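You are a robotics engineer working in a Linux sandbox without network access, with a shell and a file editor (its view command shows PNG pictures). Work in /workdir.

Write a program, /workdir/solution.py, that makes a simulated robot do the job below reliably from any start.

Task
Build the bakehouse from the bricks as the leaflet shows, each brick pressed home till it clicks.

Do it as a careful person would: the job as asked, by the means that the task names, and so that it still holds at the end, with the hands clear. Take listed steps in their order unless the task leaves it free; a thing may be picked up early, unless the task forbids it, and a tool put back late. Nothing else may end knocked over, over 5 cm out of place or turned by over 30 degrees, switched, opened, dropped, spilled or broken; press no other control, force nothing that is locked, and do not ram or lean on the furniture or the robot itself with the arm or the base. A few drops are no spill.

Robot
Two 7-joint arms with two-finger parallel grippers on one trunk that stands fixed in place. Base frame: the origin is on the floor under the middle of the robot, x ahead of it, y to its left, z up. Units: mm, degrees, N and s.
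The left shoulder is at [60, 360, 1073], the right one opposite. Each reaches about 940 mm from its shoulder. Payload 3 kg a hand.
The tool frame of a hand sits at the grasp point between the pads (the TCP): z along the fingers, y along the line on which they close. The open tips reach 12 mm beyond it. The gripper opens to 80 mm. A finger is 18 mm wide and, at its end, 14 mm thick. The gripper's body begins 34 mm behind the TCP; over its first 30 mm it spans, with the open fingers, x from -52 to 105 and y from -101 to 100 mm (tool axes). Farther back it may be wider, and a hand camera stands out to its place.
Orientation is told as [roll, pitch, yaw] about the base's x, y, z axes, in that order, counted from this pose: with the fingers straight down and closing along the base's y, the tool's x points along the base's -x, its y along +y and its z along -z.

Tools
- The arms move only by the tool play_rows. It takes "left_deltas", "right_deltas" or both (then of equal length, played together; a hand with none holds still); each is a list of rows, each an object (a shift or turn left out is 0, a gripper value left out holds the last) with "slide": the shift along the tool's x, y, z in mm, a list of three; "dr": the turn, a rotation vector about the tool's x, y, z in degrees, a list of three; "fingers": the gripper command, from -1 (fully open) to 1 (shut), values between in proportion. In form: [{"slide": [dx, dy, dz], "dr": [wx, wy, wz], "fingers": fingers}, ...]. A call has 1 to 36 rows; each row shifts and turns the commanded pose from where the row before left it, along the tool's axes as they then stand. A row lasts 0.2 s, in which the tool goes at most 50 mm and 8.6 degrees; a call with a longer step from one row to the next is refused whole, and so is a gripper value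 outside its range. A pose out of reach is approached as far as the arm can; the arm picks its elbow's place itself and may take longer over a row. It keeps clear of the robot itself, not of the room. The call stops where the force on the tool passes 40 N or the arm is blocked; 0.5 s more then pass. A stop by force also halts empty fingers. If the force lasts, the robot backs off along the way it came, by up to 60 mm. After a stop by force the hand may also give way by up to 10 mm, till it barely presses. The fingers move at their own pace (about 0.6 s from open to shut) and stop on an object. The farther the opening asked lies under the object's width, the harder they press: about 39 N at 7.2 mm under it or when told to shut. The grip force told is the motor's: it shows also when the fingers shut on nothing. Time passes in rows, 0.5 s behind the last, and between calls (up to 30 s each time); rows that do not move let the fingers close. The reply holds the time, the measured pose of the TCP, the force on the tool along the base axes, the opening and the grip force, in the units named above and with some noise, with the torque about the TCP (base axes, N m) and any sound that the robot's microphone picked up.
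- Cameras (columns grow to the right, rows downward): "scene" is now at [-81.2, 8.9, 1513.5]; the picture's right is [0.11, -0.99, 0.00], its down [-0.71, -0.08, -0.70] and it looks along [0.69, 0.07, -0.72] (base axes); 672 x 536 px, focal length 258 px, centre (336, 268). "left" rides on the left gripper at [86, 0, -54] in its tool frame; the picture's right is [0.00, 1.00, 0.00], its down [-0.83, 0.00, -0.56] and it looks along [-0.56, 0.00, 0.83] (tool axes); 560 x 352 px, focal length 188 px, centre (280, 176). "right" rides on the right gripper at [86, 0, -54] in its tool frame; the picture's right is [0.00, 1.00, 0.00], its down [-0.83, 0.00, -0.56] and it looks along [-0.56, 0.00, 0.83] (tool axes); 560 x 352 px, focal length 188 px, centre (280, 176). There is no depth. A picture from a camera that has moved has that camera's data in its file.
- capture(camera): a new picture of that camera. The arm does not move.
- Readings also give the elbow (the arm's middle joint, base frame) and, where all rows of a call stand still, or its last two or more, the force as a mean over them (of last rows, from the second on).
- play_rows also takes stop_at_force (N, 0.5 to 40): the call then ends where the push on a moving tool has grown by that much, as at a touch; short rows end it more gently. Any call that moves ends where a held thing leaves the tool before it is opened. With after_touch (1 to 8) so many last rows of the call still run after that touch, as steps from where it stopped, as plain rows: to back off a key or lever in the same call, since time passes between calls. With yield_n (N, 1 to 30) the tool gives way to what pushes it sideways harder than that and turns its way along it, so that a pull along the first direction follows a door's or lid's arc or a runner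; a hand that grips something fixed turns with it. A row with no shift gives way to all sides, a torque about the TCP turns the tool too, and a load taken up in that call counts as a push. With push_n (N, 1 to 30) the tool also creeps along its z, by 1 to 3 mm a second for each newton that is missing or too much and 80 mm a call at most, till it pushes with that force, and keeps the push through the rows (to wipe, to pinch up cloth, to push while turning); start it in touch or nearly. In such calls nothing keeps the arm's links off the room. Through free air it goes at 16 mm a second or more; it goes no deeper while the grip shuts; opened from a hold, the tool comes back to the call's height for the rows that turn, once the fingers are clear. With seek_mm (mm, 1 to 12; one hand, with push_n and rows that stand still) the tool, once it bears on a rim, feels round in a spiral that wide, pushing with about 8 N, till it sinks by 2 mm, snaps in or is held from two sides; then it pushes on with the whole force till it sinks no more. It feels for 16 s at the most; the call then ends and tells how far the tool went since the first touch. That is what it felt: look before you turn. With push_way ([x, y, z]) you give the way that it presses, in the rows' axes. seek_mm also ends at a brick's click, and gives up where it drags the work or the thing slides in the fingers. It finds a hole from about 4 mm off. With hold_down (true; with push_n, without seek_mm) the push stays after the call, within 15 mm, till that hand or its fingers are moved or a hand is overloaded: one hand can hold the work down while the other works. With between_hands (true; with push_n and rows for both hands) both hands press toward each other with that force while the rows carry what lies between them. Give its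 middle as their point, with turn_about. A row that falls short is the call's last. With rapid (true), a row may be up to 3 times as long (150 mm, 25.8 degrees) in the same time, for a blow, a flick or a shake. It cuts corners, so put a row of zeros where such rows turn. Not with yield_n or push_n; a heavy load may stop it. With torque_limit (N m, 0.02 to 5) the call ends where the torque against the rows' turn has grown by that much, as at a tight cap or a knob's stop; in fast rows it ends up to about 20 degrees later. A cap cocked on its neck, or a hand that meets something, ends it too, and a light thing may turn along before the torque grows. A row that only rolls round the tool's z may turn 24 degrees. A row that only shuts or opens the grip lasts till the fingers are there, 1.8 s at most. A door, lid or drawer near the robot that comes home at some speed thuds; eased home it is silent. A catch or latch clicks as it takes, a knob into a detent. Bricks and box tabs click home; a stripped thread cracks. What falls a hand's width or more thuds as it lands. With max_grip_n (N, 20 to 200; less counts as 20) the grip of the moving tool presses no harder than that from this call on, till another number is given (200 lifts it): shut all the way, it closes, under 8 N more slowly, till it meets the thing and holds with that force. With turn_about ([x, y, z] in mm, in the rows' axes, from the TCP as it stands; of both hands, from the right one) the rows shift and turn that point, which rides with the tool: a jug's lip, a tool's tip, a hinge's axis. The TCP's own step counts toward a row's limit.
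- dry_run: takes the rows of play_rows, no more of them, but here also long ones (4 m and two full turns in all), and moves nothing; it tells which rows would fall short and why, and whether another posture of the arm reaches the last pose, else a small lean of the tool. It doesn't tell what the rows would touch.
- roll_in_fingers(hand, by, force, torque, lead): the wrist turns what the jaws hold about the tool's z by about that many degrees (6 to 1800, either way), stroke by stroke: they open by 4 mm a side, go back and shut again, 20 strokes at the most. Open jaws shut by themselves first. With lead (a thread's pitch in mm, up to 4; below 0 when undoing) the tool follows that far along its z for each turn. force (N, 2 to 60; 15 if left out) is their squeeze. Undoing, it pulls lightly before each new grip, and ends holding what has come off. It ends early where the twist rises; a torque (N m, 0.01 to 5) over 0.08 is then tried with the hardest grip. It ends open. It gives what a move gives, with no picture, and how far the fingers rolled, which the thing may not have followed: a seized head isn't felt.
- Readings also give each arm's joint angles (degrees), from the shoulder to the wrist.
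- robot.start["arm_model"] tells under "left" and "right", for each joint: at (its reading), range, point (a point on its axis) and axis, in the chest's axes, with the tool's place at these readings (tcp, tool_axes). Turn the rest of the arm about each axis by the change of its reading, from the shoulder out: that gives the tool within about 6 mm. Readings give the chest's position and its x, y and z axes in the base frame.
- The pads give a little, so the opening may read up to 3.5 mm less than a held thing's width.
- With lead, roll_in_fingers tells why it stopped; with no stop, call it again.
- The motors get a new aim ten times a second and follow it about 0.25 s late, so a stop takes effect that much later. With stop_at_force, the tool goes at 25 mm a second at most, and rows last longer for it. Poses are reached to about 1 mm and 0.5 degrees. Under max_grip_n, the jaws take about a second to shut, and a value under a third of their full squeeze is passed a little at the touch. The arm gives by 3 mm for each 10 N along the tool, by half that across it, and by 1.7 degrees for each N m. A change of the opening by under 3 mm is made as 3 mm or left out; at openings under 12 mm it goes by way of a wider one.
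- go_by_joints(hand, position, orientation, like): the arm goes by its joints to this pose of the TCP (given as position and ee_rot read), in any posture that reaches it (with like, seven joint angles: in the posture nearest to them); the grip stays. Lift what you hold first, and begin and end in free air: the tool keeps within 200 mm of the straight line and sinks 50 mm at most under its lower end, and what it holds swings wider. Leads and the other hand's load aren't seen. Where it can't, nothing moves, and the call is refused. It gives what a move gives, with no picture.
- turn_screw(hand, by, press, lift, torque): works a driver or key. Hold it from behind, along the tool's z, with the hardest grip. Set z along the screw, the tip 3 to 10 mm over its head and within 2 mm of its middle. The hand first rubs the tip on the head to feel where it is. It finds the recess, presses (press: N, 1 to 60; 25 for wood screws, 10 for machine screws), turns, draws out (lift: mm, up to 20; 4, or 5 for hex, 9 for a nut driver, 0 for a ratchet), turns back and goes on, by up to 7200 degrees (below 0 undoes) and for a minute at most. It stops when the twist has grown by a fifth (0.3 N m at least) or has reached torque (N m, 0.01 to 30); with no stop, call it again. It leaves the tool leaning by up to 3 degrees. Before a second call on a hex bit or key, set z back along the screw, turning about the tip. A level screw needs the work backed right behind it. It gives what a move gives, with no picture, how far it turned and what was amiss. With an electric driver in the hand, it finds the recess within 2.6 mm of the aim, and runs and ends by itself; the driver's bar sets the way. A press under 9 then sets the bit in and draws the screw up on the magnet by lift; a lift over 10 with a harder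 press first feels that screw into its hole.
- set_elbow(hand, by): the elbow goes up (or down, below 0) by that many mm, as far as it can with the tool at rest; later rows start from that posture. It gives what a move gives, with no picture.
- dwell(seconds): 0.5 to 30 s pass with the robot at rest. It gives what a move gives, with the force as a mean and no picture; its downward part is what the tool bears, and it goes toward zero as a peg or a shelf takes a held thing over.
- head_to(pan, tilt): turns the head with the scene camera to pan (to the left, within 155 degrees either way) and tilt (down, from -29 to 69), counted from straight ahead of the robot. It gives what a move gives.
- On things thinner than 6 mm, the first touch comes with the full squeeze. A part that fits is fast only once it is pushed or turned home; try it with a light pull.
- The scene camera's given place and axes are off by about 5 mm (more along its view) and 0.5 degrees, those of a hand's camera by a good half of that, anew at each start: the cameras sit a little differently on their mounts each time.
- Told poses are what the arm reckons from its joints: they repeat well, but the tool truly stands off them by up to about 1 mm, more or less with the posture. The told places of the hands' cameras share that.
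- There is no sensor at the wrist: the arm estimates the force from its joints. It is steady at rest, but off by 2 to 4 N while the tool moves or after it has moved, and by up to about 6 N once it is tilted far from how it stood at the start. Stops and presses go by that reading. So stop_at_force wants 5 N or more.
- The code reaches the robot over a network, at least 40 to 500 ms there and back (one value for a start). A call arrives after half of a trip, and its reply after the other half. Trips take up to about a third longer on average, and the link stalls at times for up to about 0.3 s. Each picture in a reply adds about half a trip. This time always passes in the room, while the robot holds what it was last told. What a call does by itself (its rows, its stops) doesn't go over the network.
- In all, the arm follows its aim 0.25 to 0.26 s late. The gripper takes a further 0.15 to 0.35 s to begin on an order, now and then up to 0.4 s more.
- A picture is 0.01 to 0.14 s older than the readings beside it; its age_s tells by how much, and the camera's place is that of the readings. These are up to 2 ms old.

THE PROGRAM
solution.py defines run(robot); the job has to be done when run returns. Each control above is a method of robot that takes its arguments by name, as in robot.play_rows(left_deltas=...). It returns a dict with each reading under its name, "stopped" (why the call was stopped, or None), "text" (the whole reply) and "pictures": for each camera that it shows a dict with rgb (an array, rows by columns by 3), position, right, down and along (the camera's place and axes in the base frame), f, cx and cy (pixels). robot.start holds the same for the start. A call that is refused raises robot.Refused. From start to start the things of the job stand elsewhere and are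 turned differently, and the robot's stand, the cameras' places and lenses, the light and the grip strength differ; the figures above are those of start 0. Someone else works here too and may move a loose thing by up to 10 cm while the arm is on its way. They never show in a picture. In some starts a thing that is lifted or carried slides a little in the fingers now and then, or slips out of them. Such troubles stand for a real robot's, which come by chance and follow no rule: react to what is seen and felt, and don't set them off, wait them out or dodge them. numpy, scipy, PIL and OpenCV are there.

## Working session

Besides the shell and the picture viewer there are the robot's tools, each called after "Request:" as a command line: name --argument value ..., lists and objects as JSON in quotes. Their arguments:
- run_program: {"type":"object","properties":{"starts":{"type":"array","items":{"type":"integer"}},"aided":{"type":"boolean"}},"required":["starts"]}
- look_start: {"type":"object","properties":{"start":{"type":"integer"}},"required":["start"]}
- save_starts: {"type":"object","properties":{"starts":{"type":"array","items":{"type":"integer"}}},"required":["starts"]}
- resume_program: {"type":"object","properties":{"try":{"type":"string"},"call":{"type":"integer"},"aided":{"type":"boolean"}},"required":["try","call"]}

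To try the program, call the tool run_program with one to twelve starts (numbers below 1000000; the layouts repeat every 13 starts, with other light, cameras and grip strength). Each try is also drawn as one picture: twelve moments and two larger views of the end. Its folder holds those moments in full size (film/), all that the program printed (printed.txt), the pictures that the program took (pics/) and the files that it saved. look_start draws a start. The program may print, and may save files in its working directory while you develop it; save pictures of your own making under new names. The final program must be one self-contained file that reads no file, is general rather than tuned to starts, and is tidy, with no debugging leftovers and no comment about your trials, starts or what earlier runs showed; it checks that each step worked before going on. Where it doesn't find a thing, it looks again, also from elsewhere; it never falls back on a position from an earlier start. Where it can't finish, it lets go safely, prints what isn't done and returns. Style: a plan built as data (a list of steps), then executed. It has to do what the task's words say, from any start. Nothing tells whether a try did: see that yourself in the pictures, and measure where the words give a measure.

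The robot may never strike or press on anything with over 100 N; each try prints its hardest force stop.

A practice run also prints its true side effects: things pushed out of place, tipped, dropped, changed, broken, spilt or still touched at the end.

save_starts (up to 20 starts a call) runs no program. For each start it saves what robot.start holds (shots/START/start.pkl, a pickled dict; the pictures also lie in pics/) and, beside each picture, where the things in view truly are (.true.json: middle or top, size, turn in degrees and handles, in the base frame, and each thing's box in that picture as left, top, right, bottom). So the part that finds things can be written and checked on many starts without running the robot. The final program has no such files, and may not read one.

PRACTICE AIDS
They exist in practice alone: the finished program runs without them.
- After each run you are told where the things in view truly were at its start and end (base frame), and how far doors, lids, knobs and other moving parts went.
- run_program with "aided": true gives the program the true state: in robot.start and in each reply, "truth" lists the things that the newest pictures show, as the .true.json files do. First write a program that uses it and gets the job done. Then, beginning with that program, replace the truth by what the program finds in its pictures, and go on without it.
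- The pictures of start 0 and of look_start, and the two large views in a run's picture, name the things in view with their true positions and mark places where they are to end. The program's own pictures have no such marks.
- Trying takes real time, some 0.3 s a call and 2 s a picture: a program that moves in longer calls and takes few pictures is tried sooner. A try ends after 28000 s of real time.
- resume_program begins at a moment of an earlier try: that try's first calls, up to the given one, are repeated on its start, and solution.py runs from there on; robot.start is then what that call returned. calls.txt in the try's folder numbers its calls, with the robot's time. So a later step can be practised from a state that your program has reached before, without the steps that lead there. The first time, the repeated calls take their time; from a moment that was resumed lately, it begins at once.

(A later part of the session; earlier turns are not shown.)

```bash
cd /workdir; ls; wc -l src/*.py probes/*.py; nproc; cat src/a_model.py
```

```text
__pycache__
build.sh
col.py
colrows.pkl
dev.py
geo.py
gm.py
lib0.py
mont.py
pics
probes
rectleaf.py
runs
shots
simplan.py
solution.py
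src
start0
t1.py
t10.py
t11.py
t12.py
t13.py
t14.py
t15.py
t16.py
t2.py
t3.py
t4.py
t5.py
t6.py
t7.py
t8.py
t9.py
vis0.py
  184 src/a_model.py
  439 src/b_vision.py
  167 src/c_arm.py
  151 src/d_map.py
  282 src/e_planner.py
  424 src/f_builder.py
   70 probes/dbg.py
   27 probes/p1.py
   18 probes/p2.py
    2 probes/p3.py
 1764 total
2
"""Builds the brick bakehouse of the leaflet with two arms and their hand cameras.

Units are mm and degrees. A pose is a 4 x 4 matrix. A part's frame sits in the middle of its
underside, x along its length (down the slope, if it has one) and z up.
"""
from collections import Counter, namedtuple
from functools import lru_cache
from itertools import product

import cv2
import numpy as np
from scipy.optimize import least_squares
from scipy.spatial import ConvexHull
from scipy.spatial.transform import Rotation

# ------------------------------------------------------------------------------------------
# Geometry


def pose(xyz=(0, 0, 0), turn=(0, 0, 0)):
    matrix = np.eye(4)
    matrix[:3, :3] = Rotation.from_rotvec(turn, degrees=True).as_matrix()
    matrix[:3, 3] = xyz
    return matrix


def flat(x, y, z, yaw=0.0):
    return pose((x, y, z), (0, 0, yaw))


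def six(matrix):
    """A pose as its shift and its rotation vector."""
    return np.r_[matrix[:3, 3], Rotation.from_matrix(matrix[:3, :3]).as_rotvec(degrees=True)]


def shifted(matrix, by):
    return pose(by) @ matrix


def at_height(matrix, z):
    return shifted(matrix, (0, 0, z - matrix[2, 3]))


def carry(matrix, points):
    return np.asarray(points, float) @ matrix[:3, :3].T + matrix[:3, 3]


def yaw_of(matrix):
    return np.degrees(np.arctan2(matrix[1, 0], matrix[0, 0]))


def level(matrix, z):
    """A pose laid flat at a height."""
    return flat(*matrix[:2, 3], z, yaw_of(matrix))


def wrap(angle, period=360.0):
    return (angle + period / 2) % period - period / 2


def corners(xs, ys, zs):
    return np.array([(x, y, z) for x in xs for y in ys for z in zs], float)


def hull(points):
    return cv2.convexHull(np.asarray(points, np.float32)[:, :2].copy())[:, 0]


inv = np.linalg.inv
norm = np.linalg.norm

# ------------------------------------------------------------------------------------------
# The parts

PITCH, BRICK, PLATE, PLAY, LIP = 16.0, 19.2, 6.4, 0.2, 6.7
STUD_HEIGHT, STUD_RADIUS, HOLE_RADIUS, HOLE_DEPTH = 4.2, 4.68, 2.85, 3.8
TOP, SIDES, SLANT, STUD_WALLS, STUD_TOP, HOLE_WALL, HOLE_FLOOR, SHADES = 0, 1, 5, 6, 10, 11, 12, 13
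CIRCLE = np.array([(np.cos(a), np.sin(a), 0) for a in np.linspace(0, 2 * np.pi, 17)])


class Solid:
    """Faces in drawing order, each with the number of the shade it takes."""

    def __init__(self):
        self.faces = []
        self.holes = np.zeros((0, 3))

    def add(self, polygons, shade):
        polygons = np.array(polygons, float)
        normal = np.cross(polygons[0], np.roll(polygons[0], -1, 0)).sum(0)
        self.faces.append((polygons, normal, shade))

    def add_prism(self, profile, y0, y1):
        """A profile in x and z, anticlockwise, drawn out along y."""
        edges = list(zip(profile, profile[1:] + profile[:1]))
        for (x0, z0), (x1, z1) in sorted(edges, key=lambda e: -e[1][0] + e[0][0]):
            shade = (SIDES + 2 + (z1 > z0) if x0 == x1 else TOP if z0 == z1 and x1 < x0 else SLANT)
            self.add([[(x0, y0, z0), (x0, y1, z0), (x1, y1, z1), (x1, y0, z1)]], shade)
        self.add([[(x, y0, z) for x, z in profile]], SIDES)
        self.add([[(x, y1, z) for x, z in profile[::-1]]], SIDES + 1)
        return self

    def add_cylinders(self, feet, radius, height, wall_shade, top_shade):
        rim, up = feet[:, None] + CIRCLE * radius, np.array([0, 0, height])
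        for i in range(16):
            self.add(np.stack([rim[:, i], rim[:, i + 1], rim[:, i + 1] + up, rim[:, i] + up], 1),
                     wall_shade + i // 4)
        self.add(rim[:, :-1] + up, top_shade)


class Kind(Solid):
    """One kind of part: its looks and its measures."""

    def __init__(self, name, colour, long, wide, height, form="block"):
        super().__init__()
        self.name, self.colour, self.height, self.form = name, colour, height, form
        self.half = a, b = long * PITCH / 2 - PLAY, wide * PITCH / 2 - PLAY
        self.period = {"slope": 360, "round": 30}.get(form, 90 if long == wide else 180)
        columns = 1 if form == "slope" else long
        studs = np.array([((i - (long - 1) / 2) * PITCH, (j - (wide - 1) / 2) * PITCH, height)
                          for i in range(columns) for j in range(wide)])
        if form == "round":
            self.add_cylinders(np.zeros((1, 3)), a, height, SIDES, TOP)
        else:
            profile = [(-a, 0), (a, 0), (a, height), (-a, height)]
            if form == "slope":
                profile[2:3] = [(a, LIP), (PITCH - PLAY - a, height)]
            if form == "arch":
                profile[1:1] = [(-32 * np.cos(t), 12.8 * np.sin(t)) for t in np.linspace(0, np.pi, 11)]
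            self.add_prism(profile, -b, b)
        self.add_cylinders(studs, STUD_RADIUS, STUD_HEIGHT, STUD_WALLS, STUD_TOP)
        self.holes = studs + (0, 0, STUD_HEIGHT)
        self.add(self.holes[:, None] + CIRCLE[:-1] * HOLE_RADIUS, HOLE_WALL)
        points = np.concatenate([polygons.reshape(-1, 3) for polygons, _, _ in self.faces])
        self.shell = points[ConvexHull(points).vertices]
        top = height + STUD_HEIGHT
        self.box = corners((-a, a), (-b, b), (0, top))
        low, ridge = (LIP + 1, 13 - a) if form == "slope" else (top, 0)
        self.column = np.array([(x, y, z) for y in (-b, b)
                                for x, z in ((-a, -200), (a, -200), (a, low), (ridge, top), (-a, top))])
        self.slant = np.array([top - low, 0, a - ridge]) / np.hypot(top - low, a - ridge)

    def stances(self, at):
        """The poses in which the part looks just as it does in the given one."""
        return [at @ flat(0, 0, 0, yaw) for yaw in range(0, 360, self.period)]


BASE = Kind("green base plate", "green", 10, 6, PLATE)
ORANGE = Kind("orange plate", "orange", 2, 2, PLATE)
GREY = Kind("grey brick", "grey", 2, 2, BRICK)
ARCH = Kind("white arch", "white", 6, 2, BRICK, "arch")
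WHITE = Kind("white brick", "white", 2, 2, BRICK)
BEAM = Kind("long brown plate", "brown", 8, 2, PLATE)
RED = Kind("red brick", "red", 2, 2, BRICK)
ROOF = Kind("red slope", "red", 3, 2, BRICK, "slope")
BLACK = Kind("black brick", "black", 2, 2, BRICK)
BROWN = Kind("brown brick", "brown", 2, 2, BRICK)
ROUND = Kind("white round brick", "white", 1, 1, BRICK, "round")
YELLOW = Kind("yellow slope", "yellow", 2, 2, BRICK, "slope")
KINDS = [BASE, ORANGE, GREY, ARCH, WHITE, BEAM, RED, ROOF, BLACK, BROWN, ROUND, YELLOW]
UNKNOWN = Kind("unknown thing", None, 3, 3, 30)
PAD = Solid().add_prism([(-9, -5), (9, -5), (9, 12.5), (-9, 12.5)], -4.7, 4.7)

# ------------------------------------------------------------------------------------------
# The plan: the leaflet's steps on the base plate, each part with its pose in the plate's frame

Step = namedtuple("Step", "number kind at")
PLAN = [
    Step(2, ORANGE, flat(-16, 16, 6.4)),
    Step(3, GREY, flat(-48, 16, 6.4)),
    Step(3, GREY, flat(16, 16, 6.4)),
    Step(4, ARCH, flat(-16, 16, 25.6)),
    Step(5, WHITE, flat(-48, 16, 44.8)),
    Step(5, WHITE, flat(16, 16, 44.8)),
    Step(6, BEAM, flat(-16, 16, 64.0)),
    Step(7, RED, flat(-16, 16, 70.4)),
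    Step(7, ROOF, flat(-56, 16, 70.4, 180)),
    Step(7, ROOF, flat(24, 16, 70.4)),
    Step(8, BLACK, flat(-16, 16, 89.6)),
    Step(9, BROWN, flat(64, -32, 6.4)),
    Step(10, ROUND, flat(-8, 24, 108.8)),
    Step(10, YELLOW, flat(64, -32, 25.6)),
]
```

```bash
cd /workdir; cat src/c_arm.py src/d_map.py
```

```text
# ------------------------------------------------------------------------------------------
# The arms

DOWN = pose(turn=(0, 180, 0))
OPEN, SHUT, TIP = 80.0, 0.0, 12.5
ROW_SHIFT, ROW_TURN, ROWS_PER_CALL = 40.0, 8.0, 36


class Trouble(Exception):
    """A move or a check failed; the step may be tried again."""


def hand_pose(xyz, yaw, tilt=0.0):
    """At yaw 0 the camera is on the robot's side of the fingers; a tilt raises the camera."""
    return flat(*xyz, yaw) @ pose(turn=(0, tilt, 0)) @ DOWN


def heading(tool):
    return np.degrees(np.arctan2(-tool[1, 0] - tool[0, 1], tool[1, 1] - tool[0, 0]))


def yaw_and_lean(tool):
    """Splits a hand's orientation into a turn about the vertical and a lean in the turned axes."""
    return heading(tool), six(flat(0, 0, 0, -heading(tool)) @ tool @ DOWN)[3:]


class Arm:
    """One arm with its gripper and its camera. aim is the pose that it was last told, load what it holds."""

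    WRIST_REACH, ROLL_MIDDLE, ROLL_RANGE = 714.0, -45.0, 152.0

    def __init__(self, robot, side):
        self.robot, self.side = robot, side
        self.sign = 1 if side == "left" else -1
        self.shoulder = np.add(robot.start["chest position"], (60, 360 * self.sign, 0))
        self.home = hand_pose(self.shoulder + (580, 120 * self.sign, -100), -33 * self.sign)
        self.mount, self.load = np.eye(4), None
        self.reply = robot.start
        self.aim = self.tool

    @property
    def tool(self):
        turn = Rotation.from_euler("xyz", self.reply[self.side + "_ee_rot"], degrees=True)
        return pose(self.reply[self.side + "_position"], turn.as_rotvec(degrees=True)) @ DOWN

    @property
    def width(self):
        return self.reply[self.side + "_width"]

    @property
    def clicked(self):
        return any("heard" in line and "click" in line for line in self.reply["text"].splitlines())

    @property
    def twisted(self):
        """Whether the arm has drifted out of its natural posture, in which no shoulder joint nears its end."""
        joints = self.reply[self.side + "_joint angles"]
        return joints[1] < 3 or abs(joints[0] + self.sign * self.azimuth(self.aim[:3, 3])) > 70

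    def azimuth(self, points):
        return np.degrees(np.arctan2(points[..., 1] - self.shoulder[1], points[..., 0] - self.shoulder[0]))

    def roll(self, tool, shifts=0):
        """How far the last joint stands from the middle of its range."""
        return wrap(self.sign * (heading(tool) - self.azimuth(tool[:3, 3] + shifts)) - self.ROLL_MIDDLE)

    def spare_reach(self, tool, shifts=0):
        flange = tool[:3, 3] + shifts - 207 * tool[:3, 2] - self.shoulder
        along = flange @ tool[:3, 2]
        return self.WRIST_REACH - np.hypot(np.sqrt((flange ** 2).sum(-1) - along ** 2) - 88, along)

    def reaches(self, tool, shifts=0, spare=0):
        """Whether the arm can take a pose, or that pose under each of several shifts."""
        return (self.spare_reach(tool, shifts) >= spare) & (abs(self.roll(tool, shifts)) <= self.ROLL_RANGE - spare / 2)

    def drawn_in(self, tool):
        """The pose, shifted toward the shoulder if it lies beyond reach."""
        inward = np.r_[(self.shoulder - tool[:3, 3])[:2], 0]
        while self.spare_reach(tool) < 2:
            tool = shifted(tool, 3 * inward / norm(inward))
        return tool

    def way(self, start, goal, step=ROW_SHIFT):
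        """Poses from start to goal, one a row, turning the way that the last joint allows."""
        (yaw, lean), (_, last_lean) = yaw_and_lean(start), yaw_and_lean(goal)
        swing = self.azimuth(goal[:3, 3]) - self.azimuth(start[:3, 3])
        turn = self.sign * (self.roll(goal) - self.roll(start)) + swing
        shift = goal[:3, 3] - start[:3, 3]
        count = int(max(norm(shift) / step, np.hypot(turn, norm(last_lean - lean)) / ROW_TURN)) + 1
        return [flat(*(start[:3, 3] + s * shift), yaw + s * turn) @ pose(turn=lean + s * (last_lean - lean)) @ DOWN
                for s in np.arange(1, count + 1) / count]

    def play(self, poses, width=None, **options):
        """Runs through poses, one a row; tells whether the hand ended where it was aimed."""
        rows = []
        for goal in poses[:ROWS_PER_CALL]:
            step = six(inv(self.aim) @ goal).round(3)
            rows.append({"slide": step[:3].tolist(), "dr": step[3:].tolist()})
            self.aim = goal
        if width is not None:
            rows[0]["fingers"] = float(np.clip(1 - width / 40, -1, 1))
        self.reply = self.robot.play_rows(**{self.side + "_deltas": rows}, **options)
        off = six(inv(self.aim) @ self.tool)
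        if self.reply["stopped"] or norm(off[:3]) > 2.5 or norm(off[3:]) > 1.5:
            self.aim = self.tool
            return False
        return True

    def move(self, *goals, width=None):
        """Goes through free air by way of the goals; falling a little short is made up for once."""
        poses = []
        for goal in goals:
            poses += self.way(poses[-1] if poses else self.aim, goal) + [goal] * (goal is not goals[-1])
        for first in range(0, len(poses), ROWS_PER_CALL):
            batch = poses[first:first + ROWS_PER_CALL]
            if self.play(batch, width):
                continue
            if not self.reply["stopped"] and norm(self.aim[:3, 3] - batch[-1][:3, 3]) < 40:
                self.play(self.way(self.aim, batch[-1]))
            if self.reply["stopped"] or norm(six(inv(batch[-1]) @ self.tool)) > 6:
                raise Trouble(f"the {self.side} hand didn't get where it was sent")

    def swing_home(self):
        """Goes home in the natural posture, from high over the table."""
        self.reply = self.robot.go_by_joints(hand=self.side, position=self.home[:3, 3].tolist(),
                                             orientation=[0, 0, heading(self.home)], like=[-12, 15, 0, 110, 0, 55, -45])
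        self.aim = self.tool

    def feel(self, goal):
        """Goes down to a goal, the last bit slowly; tells whether the hand touched something on the way."""
        near = shifted(goal, (0, 0, np.clip(self.aim[2, 3] - goal[2, 3], 0, 6)))
        poses = self.way(self.aim, near, 5) + self.way(near, goal, 2)
        for first in range(0, len(poses), ROWS_PER_CALL):
            if not self.play(poses[first:first + ROWS_PER_CALL], stop_at_force=7):
                break
        if not self.reply["stopped"] and norm(six(inv(goal) @ self.tool)) > 4:
            raise Trouble(f"the {self.side} hand didn't get all the way down")
        return bool(self.reply["stopped"])

    def settle(self, goal, swing):
        """Gets to a nearby goal precisely. The joints stick on small steps, so every try swings out first."""
        aim = goal @ inv(self.tool) @ self.aim
        for _ in range(5):
            out = shifted(aim, swing) @ flat(0, 0, 0, 2)
            if not self.play([out, out, aim, aim]) and self.reply["stopped"]:
                raise Trouble(f"the {self.side} hand met something")
            miss = six(inv(self.tool) @ goal)
            if norm(miss[:3]) < 0.3 and norm(miss[3:]) < 0.35:
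                return
            aim = aim @ pose(0.8 * miss[:3], 0.8 * miss[3:])

    def push_down(self, force, poses):
        self.play(poses, push_n=force, push_way=(-self.aim[2, :3]).tolist())

    def rise(self, height):
        self.move(self.drawn_in(shifted(self.aim, (0, 0, height))))

    def set_fingers(self, width):
        self.play([self.aim], width)

    def look(self):
        return View(self.robot.capture(camera=self.side)["pictures"][self.side], self.mount, self.width)

    def overhead(self, place, height):
        """The pose from which the camera looks straight down on a place, or as nearly as the arm reaches."""
        yaw, distance = self.azimuth(np.asarray(place)), max(norm(place - self.shoulder[:2]) - 40, 610)
        return self.drawn_in(hand_pose(carry(flat(*self.shoulder[:2], height, yaw), (distance, 0, 0)), yaw + 180, 35))
# ------------------------------------------------------------------------------------------
# What is on the table

HAND_BODY = [corners((-22, 22), (-102, 102), (-100, -33)), corners((-53, -20), (-17, 17), (-80, -41)),
             corners((20, 106), (-15, 15), (-100, -46)), corners((-55, 55), (-55, 55), (-220, -100))]
HAND_AXES = np.array([(1, 0, 0), (0, 1, 0), (0, 0, 1), (0, 0.8, 0.6), (0, -0.8, 0.6)])


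def hand_pieces(width):
    return np.array(finger_pieces(width) + HAND_BODY)


def footprint(kind, at):
    return hull(carry(at, kind.box))


def distance_between(one, other):
    """The distance between two convex polygons, at least; below 0 where they overlap."""
    edges = np.concatenate([polygon - np.roll(polygon, 1, 0) for polygon in (one, other)])
    normals = edges[:, ::-1] * (1, -1) / (norm(edges, axis=1, keepdims=True) + 1e-9)
    a, b = one @ normals.T, other @ normals.T
    return np.maximum(a.min(0) - b.max(0), b.min(0) - a.max(0)).max()


class Obstacles:
    """Things as convex columns, which a hand that comes from above has to stay clear of."""

    def __init__(self, things):
        things = list(things) or [(UNKNOWN, flat(0, 0, -1e4))]
        self.points = np.array([carry(at, kind.column) for kind, at in things])
        self.axes = np.array([np.r_[at[:3, :3].T, [at[:3, :3] @ kind.slant]] for kind, at in things])
        self.own = np.einsum("npi,nai->nap", self.points, self.axes)

    def gaps(self, tool, pieces):
        """Each obstacle's least distance from pieces that ride with the tool."""
        def apart(a, b):
            return np.maximum(a.min(-1) - b.max(-1), b.min(-1) - a.max(-1)).max(-1)

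        pieces = carry(tool, pieces)
        hand_axes = HAND_AXES @ tool[:3, :3].T
        by_hand = apart((hand_axes @ pieces.transpose(0, 2, 1))[:, None], hand_axes @ self.points.transpose(0, 2, 1))
        by_own = apart(self.axes @ pieces.transpose(0, 2, 1)[:, None], self.own)
        return np.maximum(by_hand, by_own).min(0)

    def gap(self, tool, pieces):
        return self.gaps(tool, pieces).min()


class Slab:
    """A strip of what stands leaning back beyond the free table top: the leaflet."""

    column = np.array([(x, y, z) for y in (-20, 20)
                       for x, z in ((0, -200), (400, -200), (400, 300), (120, 300), (0, 0))], float)
    slant = np.array([-300, 0, 120]) / np.hypot(300, 120)


class Item:
    """Something loose on the table, with what the pictures so far took it for."""

    def __init__(self, sighting):
        self.votes, self.best = Counter(), {}
        self.add(sighting)

    def add(self, sighting):
        merit = (sighting.score - 0.6) * (300 / sighting.distance) ** 2 * (0.15 if sighting.cut else 1)
        self.votes[sighting.kind] += merit
        if merit > 0.6 * self.best.get(sighting.kind, (0,))[0]:
            self.best[sighting.kind] = (merit, sighting.pose)
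        self.kind = max(self.votes, key=self.votes.get)
        self.pose = self.best[self.kind][1]

    def settle(self, kind, at, weight=2.0):
        """Takes a close measurement, which outweighs the sightings so far."""
        self.votes = Counter({other: 0.3 * votes for other, votes in self.votes.items()})
        self.votes[kind] += max(self.votes.values()) + weight
        self.kind, self.pose, self.best[kind] = kind, at, (weight, at)

    @property
    def footprint(self):
        return footprint(self.kind, self.pose)


class TableMap:
    """The table's height, where its top has been seen, and the loose things on it."""

    CORNER, CELL, SHAPE = np.array([300.0, -900.0]), 5.0, (200, 360)

    def __init__(self, height):
        self.height = height
        self.top = np.zeros(self.SHAPE[::-1], np.uint8)
        self.items = []

    def cells(self, points):
        return np.int32(np.round((points - self.CORNER) / self.CELL))

    def note(self, view, covered):
        """Brings the map up to date with a picture; returns each item with its sighting in it."""
        hidden = view.blind | covered
        bare = (view.family == TABLE) & ~hidden
        laid = view.from_above(opened(bare, 3), self.height, self.CORNER, self.SHAPE, self.CELL)
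        reach = cv2.circle(np.zeros_like(self.top), self.cells(view.eye[:2]).tolist(),
                           int(2.5 * (view.eye[2] - self.height) / self.CELL), 1, -1)
        self.top |= (laid > 0.9) & (reach > 0)
        for item in list(self.items):
            core = view.cover([carry(item.pose, corners((-5, 5), (-5, 5), (2, min(item.kind.height, 9))))])
            if (core & bare).sum() > max(5, 0.7 * core.sum()):
                self.items.remove(item)
        seen = {}
        for sighting in sight_parts(view, self.height, hidden):
            outline = footprint(sighting.kind, sighting.pose)
            middle = sighting.pose[:2, 3]
            same = [item for item in self.items if item not in seen and distance_between(item.footprint, outline) < -6]
            if same:
                item = min(same, key=lambda item: norm(item.pose[:2, 3] - middle))
                item.add(sighting)
            else:
                item = Item(sighting)
                self.items.append(item)
            seen[item] = sighting
        for item in seen:
            self.drop_doubles(item)
        return {item: sighting for item, sighting in seen.items() if item in self.items}

    def drop_doubles(self, item):
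        """Of two items in one place, the one with less support goes."""
        for other in list(self.items):
            if other is not item and item in self.items and distance_between(item.footprint, other.footprint) < -12:
                self.items.remove(min(item, other, key=lambda one: one.votes[one.kind]))

    def mark(self, outline):
        """Counts an outline as table top. What was seen deep inside it was a part of the house."""
        cv2.fillConvexPoly(self.top, self.cells(outline), 1)
        self.items = [item for item in self.items if distance_between(item.footprint, outline) > -8]

    def known_top(self):
        """The table top, with the gaps that things on it leave closed."""
        top = self.top.copy()
        for item in self.items:
            cv2.fillConvexPoly(top, self.cells(item.footprint), 1)
        return cv2.morphologyEx(top, cv2.MORPH_CLOSE, disc(7))

    def backdrop(self):
        """Slabs along the far end of the known top."""
        top, slabs = self.known_top(), []
        for row in range(0, self.SHAPE[1], 8):
            filled = np.r_[top[row:row + 8].all(0), False]
            if filled.sum() > 20:
                first = np.argmax(filled)
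                x, y = self.CORNER + self.CELL * np.array([first + np.argmin(filled[first:]), row + 3.5])
                slabs.append((Slab, flat(x, y, self.height)))
        return slabs
```

```bash
cd /workdir; cat src/f_builder.py
```

```text
# ------------------------------------------------------------------------------------------
# Doing it

Load = namedtuple("Load", "kind at")  # at: the part's pose in the tool frame
IN_HAND = (3, 0.5, 2, 0.4, 4, 0.4)
ON_SITE = (10, 10, 2, 0.5, 0.5, 5)
HOVER, READY = 32.0, 6.5  # heights of a part over its seat: clear of its neighbours, and just over the studs
PUSHES = (16, 24, 30)


class Builder:
    """Looks, grips, carries and presses."""

    def __init__(self, robot):
        self.robot = robot
        self.arms = [Arm(robot, side) for side in ("left", "right")]
        self.table = TableMap(None)
        self.planner = Planner(self.arms, self.table)
        self.surveys = 0

    # Moving about

    def travel(self, arm, goal, width=None):
        """Goes up, across and down to a goal, or to as low above it as is safe. The other arm makes room."""
        for other in self.arms:
            if other is not arm or arm.twisted:
                self.park(other)
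        self.cruise(arm, goal, width)

    def park(self, arm):
        if norm(six(inv(arm.home) @ arm.aim)) > 10:
            self.cruise(arm, arm.home)
        if arm.twisted:
            arm.swing_home()

    def cruise(self, arm, goal, width=None):
        obstacles = self.planner.obstacles()
        pieces = np.r_[hand_pieces(arm.width), hand_pieces(arm.width if width is None else width)]
        if arm.load:
            pieces = np.r_[pieces, [carry(arm.load.at, arm.load.kind.box)]]

        def safe_height(tool, z):
            z = max(z, self.table.height + 30 + tool[2, 3] - carry(tool, pieces)[..., 2].min())
            while z < self.table.height + 300 and obstacles.gap(at_height(tool, z), pieces) < 8:
                z += 4
            return z

        top = max(arm.aim[2, 3], goal[2, 3])
        for tool in arm.way(arm.aim, goal, 12):
            top = safe_height(tool, top)
        corners_of_way = [at_height(arm.aim, top), at_height(goal, top), at_height(goal, safe_height(goal, goal[2, 3]))]
        arm.move(*map(arm.drawn_in, corners_of_way), width=width)

    # Looking

    def house_cover(self, view, margin):
        base = self.planner.base
        things = [(BASE, base.pose)] + self.planner.house(base.pose, self.planner.built) if base else []
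        return view.cover([carry(at, kind.shell) for kind, at in things], margin)

    def load_cover(self, view, arm):
        return view.cover([carry(view.tool @ arm.load.at, arm.load.kind.box)] if arm.load else [], 4)

    def base_has_moved(self, view, hidden):
        inner = view.cover([carry(self.planner.base.pose, corners((-68, 68), (-36, 36), (PLATE,)))]) & ~hidden
        return (inner & (view.family == TABLE)).sum() > 0.08 * inner.sum() + 40

    def note(self, view, arm):
        """Enters a picture in the map; returns the items in it with their sightings."""
        covered = self.load_cover(view, arm)
        if self.planner.base and self.base_has_moved(view, view.blind | covered):
            self.find_base(arm)
        return self.table.note(view, covered | self.house_cover(view, 5))

    def look_down(self, arm, place, height=175):
        self.travel(arm, arm.overhead(place, self.table.height + height), None if arm.load else SHUT)
        return arm.look()

    def survey(self, arm):
        """Looks over the arm's half of the table, from other places each time."""
        x, spread = ((730, 0), (680, 50), (790, -50))[self.surveys // 2 % 3]
        self.surveys += 1
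        views = []
        for y in (450, 270, 90):
            views.append(self.look_down(arm, (x, arm.sign * (y + spread))))
            self.note(views[-1], arm)
        return views

    def get_bearings(self):
        """Finds the table and what is on it, and where each camera really sits."""
        views = [(View(self.robot.start["pictures"][arm.side], arm.mount, arm.width), arm) for arm in self.arms]
        for arm in self.arms:
            arm.swing_home()
        self.table.height = self.find_table(views)
        for view, arm in views:
            self.note(view, arm)
        heights = []
        for arm in self.arms:
            views += [(view, arm) for view in self.survey(arm)]
            heights.append(self.calibrate(arm))
        self.table.height, self.table.items = np.mean(heights), []
        for view, arm in views:
            view.use_mount(arm.mount)
            self.note(view, arm)
        self.planner.base = self.find(BASE)
        self.table.items.remove(self.planner.base)
        self.find_base(min(self.arms, key=lambda arm: norm(arm.shoulder - self.planner.base.pose[:3, 3])))

    def find_table(self, views):
        heights = [height for view, _ in views if (height := gauge_table(view))]
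        for (x, y), arm in product(((700, 160), (720, 330), (660, 250)), self.arms):
            if not heights:
                arm.move(arm.overhead((x, arm.sign * y), arm.aim[2, 3]), width=SHUT)
                views.append((arm.look(), arm))
                arm.move(arm.home)
                heights = [height for view, _ in views[-1:] if (height := gauge_table(view))]
        if not heights:
            raise Trouble("the base plate is nowhere to be seen")
        return np.mean(heights)

    def calibrate(self, arm):
        """Looks at one part from all round to find how the camera sits on the hand; returns the table's height."""
        def stations(item):
            place, obstacles = item.pose[:3, 3], self.planner.obstacles()
            turns = [(140, 0), (45, 0), (0, 30), (-45, 0), (-90, 30), (-140, 0), (-135, 30)]
            poses = [hand_pose(place + (0, 0, 12), arm.azimuth(place) + arm.sign * (roll + arm.ROLL_MIDDLE), tilt)
                     @ pose((10, 0, -65 - tilt)) for roll, tilt in turns[::-1]]
            return [tool for tool in poses if arm.reaches(tool, spare=5) and arm.spare_reach(tool) < 290
                    and obstacles.gap(tool, hand_pieces(SHUT)) > 15]

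        def merit(item):
            return len(stations(item)) + (item.kind is BASE) + (item.kind.colour in ("white", "orange")) / 2

        tried = []
        for _ in range(5):
            item = max((item for item in self.table.items if item.kind.form in ("block", "arch") and item.kind is not UNKNOWN
                        and item not in tried), key=merit, default=None)
            if item is None:
                break
            tried.append(item)
            sights, guess = [], item.pose
            for tool in stations(item):
                self.travel(arm, tool, SHUT)
                view = arm.look()
                fit = measure(view, [(item.kind, np.eye(4))], guess, view.blind, (10, 10, 10, 0.5, 0.5, 10), 25, 15)
                if fit:
                    sights.append((view, fit))
                    guess = level(fit.pose, guess[2, 3])
            if len(sights) >= 5:
                mount, at, discord = solve_mount(sights, guess)
                if discord < 1.5:
                    arm.mount = mount
                    return at[2, 3]
            self.survey(arm)
        raise Trouble(f"the {arm.side} camera couldn't be calibrated")

    def find(self, kind):
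        """The likeliest item of a kind; where there is none, the table is searched again."""
        for _ in range(3):
            for item in self.planner.candidates(kind):
                return item
            for arm in self.arms:
                self.survey(arm)
        raise Trouble(f"no {kind.name} is to be found")

    def house_group(self):
        return [(BASE, np.eye(4))] + [(step.kind, step.at) for step in self.planner.built]

    def set_base(self, at):
        base = self.planner.base
        base.settle(BASE, level(at, self.table.height))
        self.table.mark(base.footprint)

    def find_base(self, arm):
        """Finds the base plate anew, with the house on it, wherever it may have been moved."""
        for height in (200, 240, 170):
            view = self.look_down(arm, self.planner.base.pose[:2, 3], height)
            hidden = view.blind | self.load_cover(view, arm)
            for patch in sorted(patches_of((view.family == GREENISH) & ~hidden), key=np.sum)[-1:]:
                middle = view.on_plane(pixels_of(patch), self.table.height + PLATE).mean(0)
                last = self.planner.base.pose
                guess = flat(*middle[:2], self.table.height, yaw_of(last))
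                guess = match_outline(view, BASE, patch, hidden | (view.family > GREENISH), guess, 50, 90)
                stances = sorted(BASE.stances(guess), key=lambda at: abs(wrap(yaw_of(at) - yaw_of(last))))
                fits = [measure(view, self.house_group(), at, hidden, ON_SITE) for at in stances[:1 + len(self.planner.built)]]
                if any(fits):
                    return self.set_base(min(filter(None, fits), key=lambda fit: fit.misfit).pose)
        raise Trouble("the base plate can't be made out")

    def inspect(self, arm, item, hand, width):
        """Takes a close look at what the hand is about to touch."""
        self.travel(arm, backed_off(hand), width)
        view = arm.look()
        sighting = self.note(view, arm).get(item)
        if item is self.planner.base:
            fit = measure(view, self.house_group(), item.pose, view.blind, ON_SITE)
            self.set_base(fit.pose) if fit else self.find_base(arm)
        elif sighting:
            kind, fit = examine(view, sighting, self.table.height, view.blind | self.house_cover(view, 3))
            item.settle(kind, level(fit.pose, self.table.height))
        else:
            if item in self.table.items:
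                self.table.items.remove(item)
            self.note(self.look_down(arm, item.pose[:2, 3]), arm)

    def measure_load(self, arm, view, scales, behind=()):
        kind = arm.load.kind
        pads = [(PAD, view.tool @ pose((0, side * (kind.half[1] + 4.7), 0))) for side in (-1, 1)]
        last, scene = view.tool @ arm.load.at, (np.zeros_like(view.hand), [*behind, *pads])
        leeway = np.multiply(IN_HAND, (1, 1, 1, 1, 1, kind is not ROUND))
        fit = fit_looks(view, [(kind, np.eye(4))], last, leeway, scales, *scene)
        if abs(six(inv(last) @ fit.pose)[4]) < 2:  # a smaller tilt is a trick of the light
            fit = fit_looks(view, [(kind, np.eye(4))], fit.pose, leeway * (1, 1, 1, 1, 0.02, 1), (0.8, 0.7), *scene, last)
        arm.load = Load(kind, inv(view.tool) @ fit.pose)
        return fit.misfit

    def measure_seat(self, arm, radius):
        """Measures the house and the held part in one picture; returns the plate's pose and the hand's."""
        view = arm.look()
        hidden, group = view.blind | self.load_cover(view, arm), self.house_group()
        fit = measure(view, group, self.planner.base.pose, hidden, ON_SITE, radius)
        if not fit:
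            raise Trouble("the house isn't where it was")
        self.set_base(fit.pose)
        behind = [(kind, fit.pose @ at) for kind, at in group]
        if self.measure_load(arm, view, (1.6, 1.1, 0.8, 0.7), behind) > 0.8:
            raise Trouble(f"the {arm.load.kind.name} doesn't sit right in the fingers")
        return fit.pose, view.tool

    # Handling

    def check_grip(self, arm):
        if abs(arm.width - (2 * arm.load.kind.half[1] - 0.8)) > 2:
            kind, arm.load = arm.load.kind, None
            raise Trouble(f"the fingers don't hold the {kind.name}")

    def pick_up(self, move):
        arm, item = move.arm, move.item
        self.travel(arm, shifted(move.hand, (0, 0, 25)), opening(item.kind))
        if arm.feel(move.hand) and arm.tool[2, 3] > move.hand[2, 3] + 2.5:
            raise Trouble(f"the fingers met something beside the {item.kind.name}")
        arm.set_fingers(SHUT)
        off = six(inv(move.start) @ move.hand @ inv(arm.tool) @ move.start) * (1, 0, 1, 0, 1, 0)
        arm.load = Load(item.kind, inv(move.hand) @ move.start @ pose(off[:3], off[3:]))
        self.check_grip(arm)
        self.table.items.remove(item)
        arm.rise(35)
        self.check_grip(arm)
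        if self.measure_load(arm, arm.look(), (2.2, 1.5, 1.0, 0.7, 0.7)) > 0.8:
            raise Trouble(f"what the fingers hold is no {item.kind.name}")

    def put_down(self, arm, item, goal):
        hand = goal @ inv(arm.load.at)
        self.travel(arm, shifted(hand, (0, 0, 20)))
        self.check_grip(arm)
        if arm.feel(shifted(hand, (0, 0, -1))) and arm.tool[2, 3] > hand[2, 3] + 3:
            raise Trouble(f"the spot for the {item.kind.name} isn't free")
        item.settle(item.kind, goal)
        self.table.items.append(item)
        self.let_go(arm)

    def let_go(self, arm):
        kind, arm.load = arm.load.kind, None
        arm.set_fingers(opening(kind))
        arm.rise(45)

    def drag(self, move):
        arm = move.arm
        self.travel(arm, shifted(move.hand, (0, 0, 20)), move.width)
        if not arm.feel(shifted(move.hand, (0, 0, -7))) or arm.tool[2, 3] > move.hand[2, 3] + 4:
            raise Trouble(f"the fingers didn't come to rest on the {move.item.kind.name}")
        start = arm.tool
        arm.push_down(7, arm.way(arm.aim, shifted(arm.aim, move.shift), max(5, norm(move.shift) / 35)))
        gone = (arm.tool - start)[:3, 3] * (1, 1, 0)
        move.item.settle(move.item.kind, shifted(move.item.pose, gone))
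        arm.rise(45)
        if move.item is self.planner.base:
            self.find_base(arm)

    def line_up(self, arm, goal):
        """Brings the held part just over its studs, by sight; returns the hand's height with the part home."""
        beside = [step.at[:3, 3] for step in self.planner.built if step.at[2, 3] + step.kind.height > goal[2, 3] + 1]
        away = (goal[:3, 3] - np.mean(beside, 0)) * (1, 1, 0) if beside else np.zeros(3)
        away /= norm(away) + 1e-9

        def hand_at(aside, height):
            return base @ shifted(goal, aside * away + (0, 0, height)) @ inv(arm.load.at)

        base = self.planner.base.pose
        self.travel(arm, hand_at(1.5, HOVER))
        self.check_grip(arm)
        base, _ = self.measure_seat(arm, 15)
        arm.move(at_height(hand_at(1.5, 0), arm.aim[2, 3]))
        if arm.feel(hand_at(1.5, READY + 1)):
            raise Trouble(f"the {arm.load.kind.name} met something on its way down")
        swing = base[:3, :3] @ (4 * away if beside else (3, 3, 0)) + (0, 0, 6)
        for _ in range(3):
            base, hand = self.measure_seat(arm, 0)
            ready = hand_at(0.1, READY) @ inv(hand) @ arm.tool
            miss = norm(six(inv(arm.tool) @ ready))
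            arm.settle(ready, swing)
            if miss < 3.5:
                break
        return ready[2, 3] - READY

    def push_home(self, arm, low_enough=-np.inf):
        """Pushes harder and harder until it clicks, then eases off; tells whether it clicked."""
        for force in PUSHES:
            arm.push_down(force, [arm.aim] * 6)
            clicked = arm.clicked
            if clicked or arm.tool[2, 3] < low_enough:
                break
        arm.push_down(3, [arm.aim] * 5)
        return clicked or arm.clicked

    def build_in(self, arm, step, goal):
        """Sets the held part on its studs and lets go of it; tells whether it clicked."""
        for _ in range(4):
            home = self.line_up(arm, goal)
            clicked = self.push_home(arm, home + 2.2 if step.kind is ORANGE else -np.inf)
            if not clicked and arm.tool[2, 3] > home + 2.2:
                arm.rise(7)
                base, hand = self.measure_seat(arm, 15)
                if (inv(base @ goal) @ hand @ arm.load.at)[2, 3] > 5:
                    continue
                arm.feel(shifted(arm.aim, (0, 0, -9)))  # the house came up with the part, so it is on its studs
            self.let_go(arm)
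            return clicked
        raise Trouble(f"the {step.kind.name} doesn't go onto its studs")

    def gap_under(self, arm, step):
        """How far a part that was let go of stands over its seat."""
        view, group, base = arm.look(), self.house_group(), self.planner.base.pose
        hidden = view.blind | view.cover([carry(base @ step.at, step.kind.box)], 6)
        house = measure(view, group, base, hidden, ON_SITE)
        if not house:
            raise Trouble("the house isn't where it was")
        self.set_base(house.pose)
        seat = house.pose @ step.at
        fit = fit_looks(view, [(step.kind, np.eye(4))], seat, (0.2, 0.2, 3, 0.3, 0.3, 0.3), (1.6, 1.1, 0.8, 0.7),
                        view.hand, [(kind, house.pose @ at) for kind, at in group])
        return (inv(seat) @ fit.pose)[2, 3]

    def press(self, arm, step):
        """Presses on a part with shut fingers, a long one over each support; tells whether it clicked."""
        kind, clicked = step.kind, False
        tilt = norm(yaw_and_lean(arm.aim)[1])
        for x in (-32, 32) if kind.half[0] > 40 else (8 - kind.half[0] if kind.form == "slope" else 0,):
            hand = arm.aim.copy()
            hand[:3, 3] = carry(self.planner.base.pose @ step.at, (x, 0, kind.height + STUD_HEIGHT + tip_drop(tilt) + 5))
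            arm.move(at_height(hand, hand[2, 3] + 12), width=SHUT)
            if not arm.feel(hand):
                clicked |= self.push_home(arm)
            arm.rise(15)
        arm.rise(25)
        return clicked

    def finish(self, arm, step, clicked):
        """Makes sure that a part on its studs is home."""
        for _ in range(3):
            gap = self.gap_under(arm, step)
            if clicked and gap < 1:
                break
            clicked |= self.press(arm, step)
        self.planner.built.append(step)

    def perform(self, move):
        if isinstance(move, Drag):
            return self.drag(move)
        try:
            self.pick_up(move)
            if move.step:
                self.finish(move.arm, move.step, self.build_in(move.arm, move.step, move.goal))
            else:
                self.put_down(move.arm, move.item, move.goal)
        except Trouble:
            if move.arm.load:
                move.arm.rise(30)
                self.put_down(move.arm, move.item, move.start)
            raise

    def advance(self, step):
        """Makes one move toward a step, once a close look has borne the move out."""
        looked_at = None
        for _ in range(6):
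            move = self.planner.next_move(self.find(step.kind))
            if move is None:
                raise Trouble(f"there is no way to get at the {step.kind.name}")
            if (looked_at and move.arm is looked_at.arm and move.item is looked_at.item
                    and norm(six(inv(looked_at.hand) @ move.hand)) < 25):
                return self.perform(move)
            self.inspect(move.arm, move.item, move.hand, move.width if isinstance(move, Drag) else opening(move.item.kind))
            looked_at = move

    def build(self, step):
        troubles = 0
        for _ in range(30):
            try:
                self.advance(step)
            except Trouble as trouble:
                print(f"Step {step.number}: {trouble}.")
                troubles += 1
                if troubles > 5:
                    break
                for arm in self.arms:
                    if arm.aim[2, 3] < self.table.height + 200:
                        arm.set_fingers(max(arm.width, 2) + 8) if not arm.load and arm.width > 3 else None
                        arm.rise(40)
                        self.note(self.look_down(arm, arm.aim[:2, 3]), arm)
            if any(done is step for done in self.planner.built):
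                return
        raise Trouble(f"the {step.kind.name} couldn't be built in")


def run(robot):
    builder = Builder(robot)
    try:
        builder.get_bearings()
        for step in PLAN:
            builder.build(step)
    except Trouble as trouble:
        print(f"Stopped: {trouble}.")
    for arm in builder.arms:
        builder.park(arm)
```

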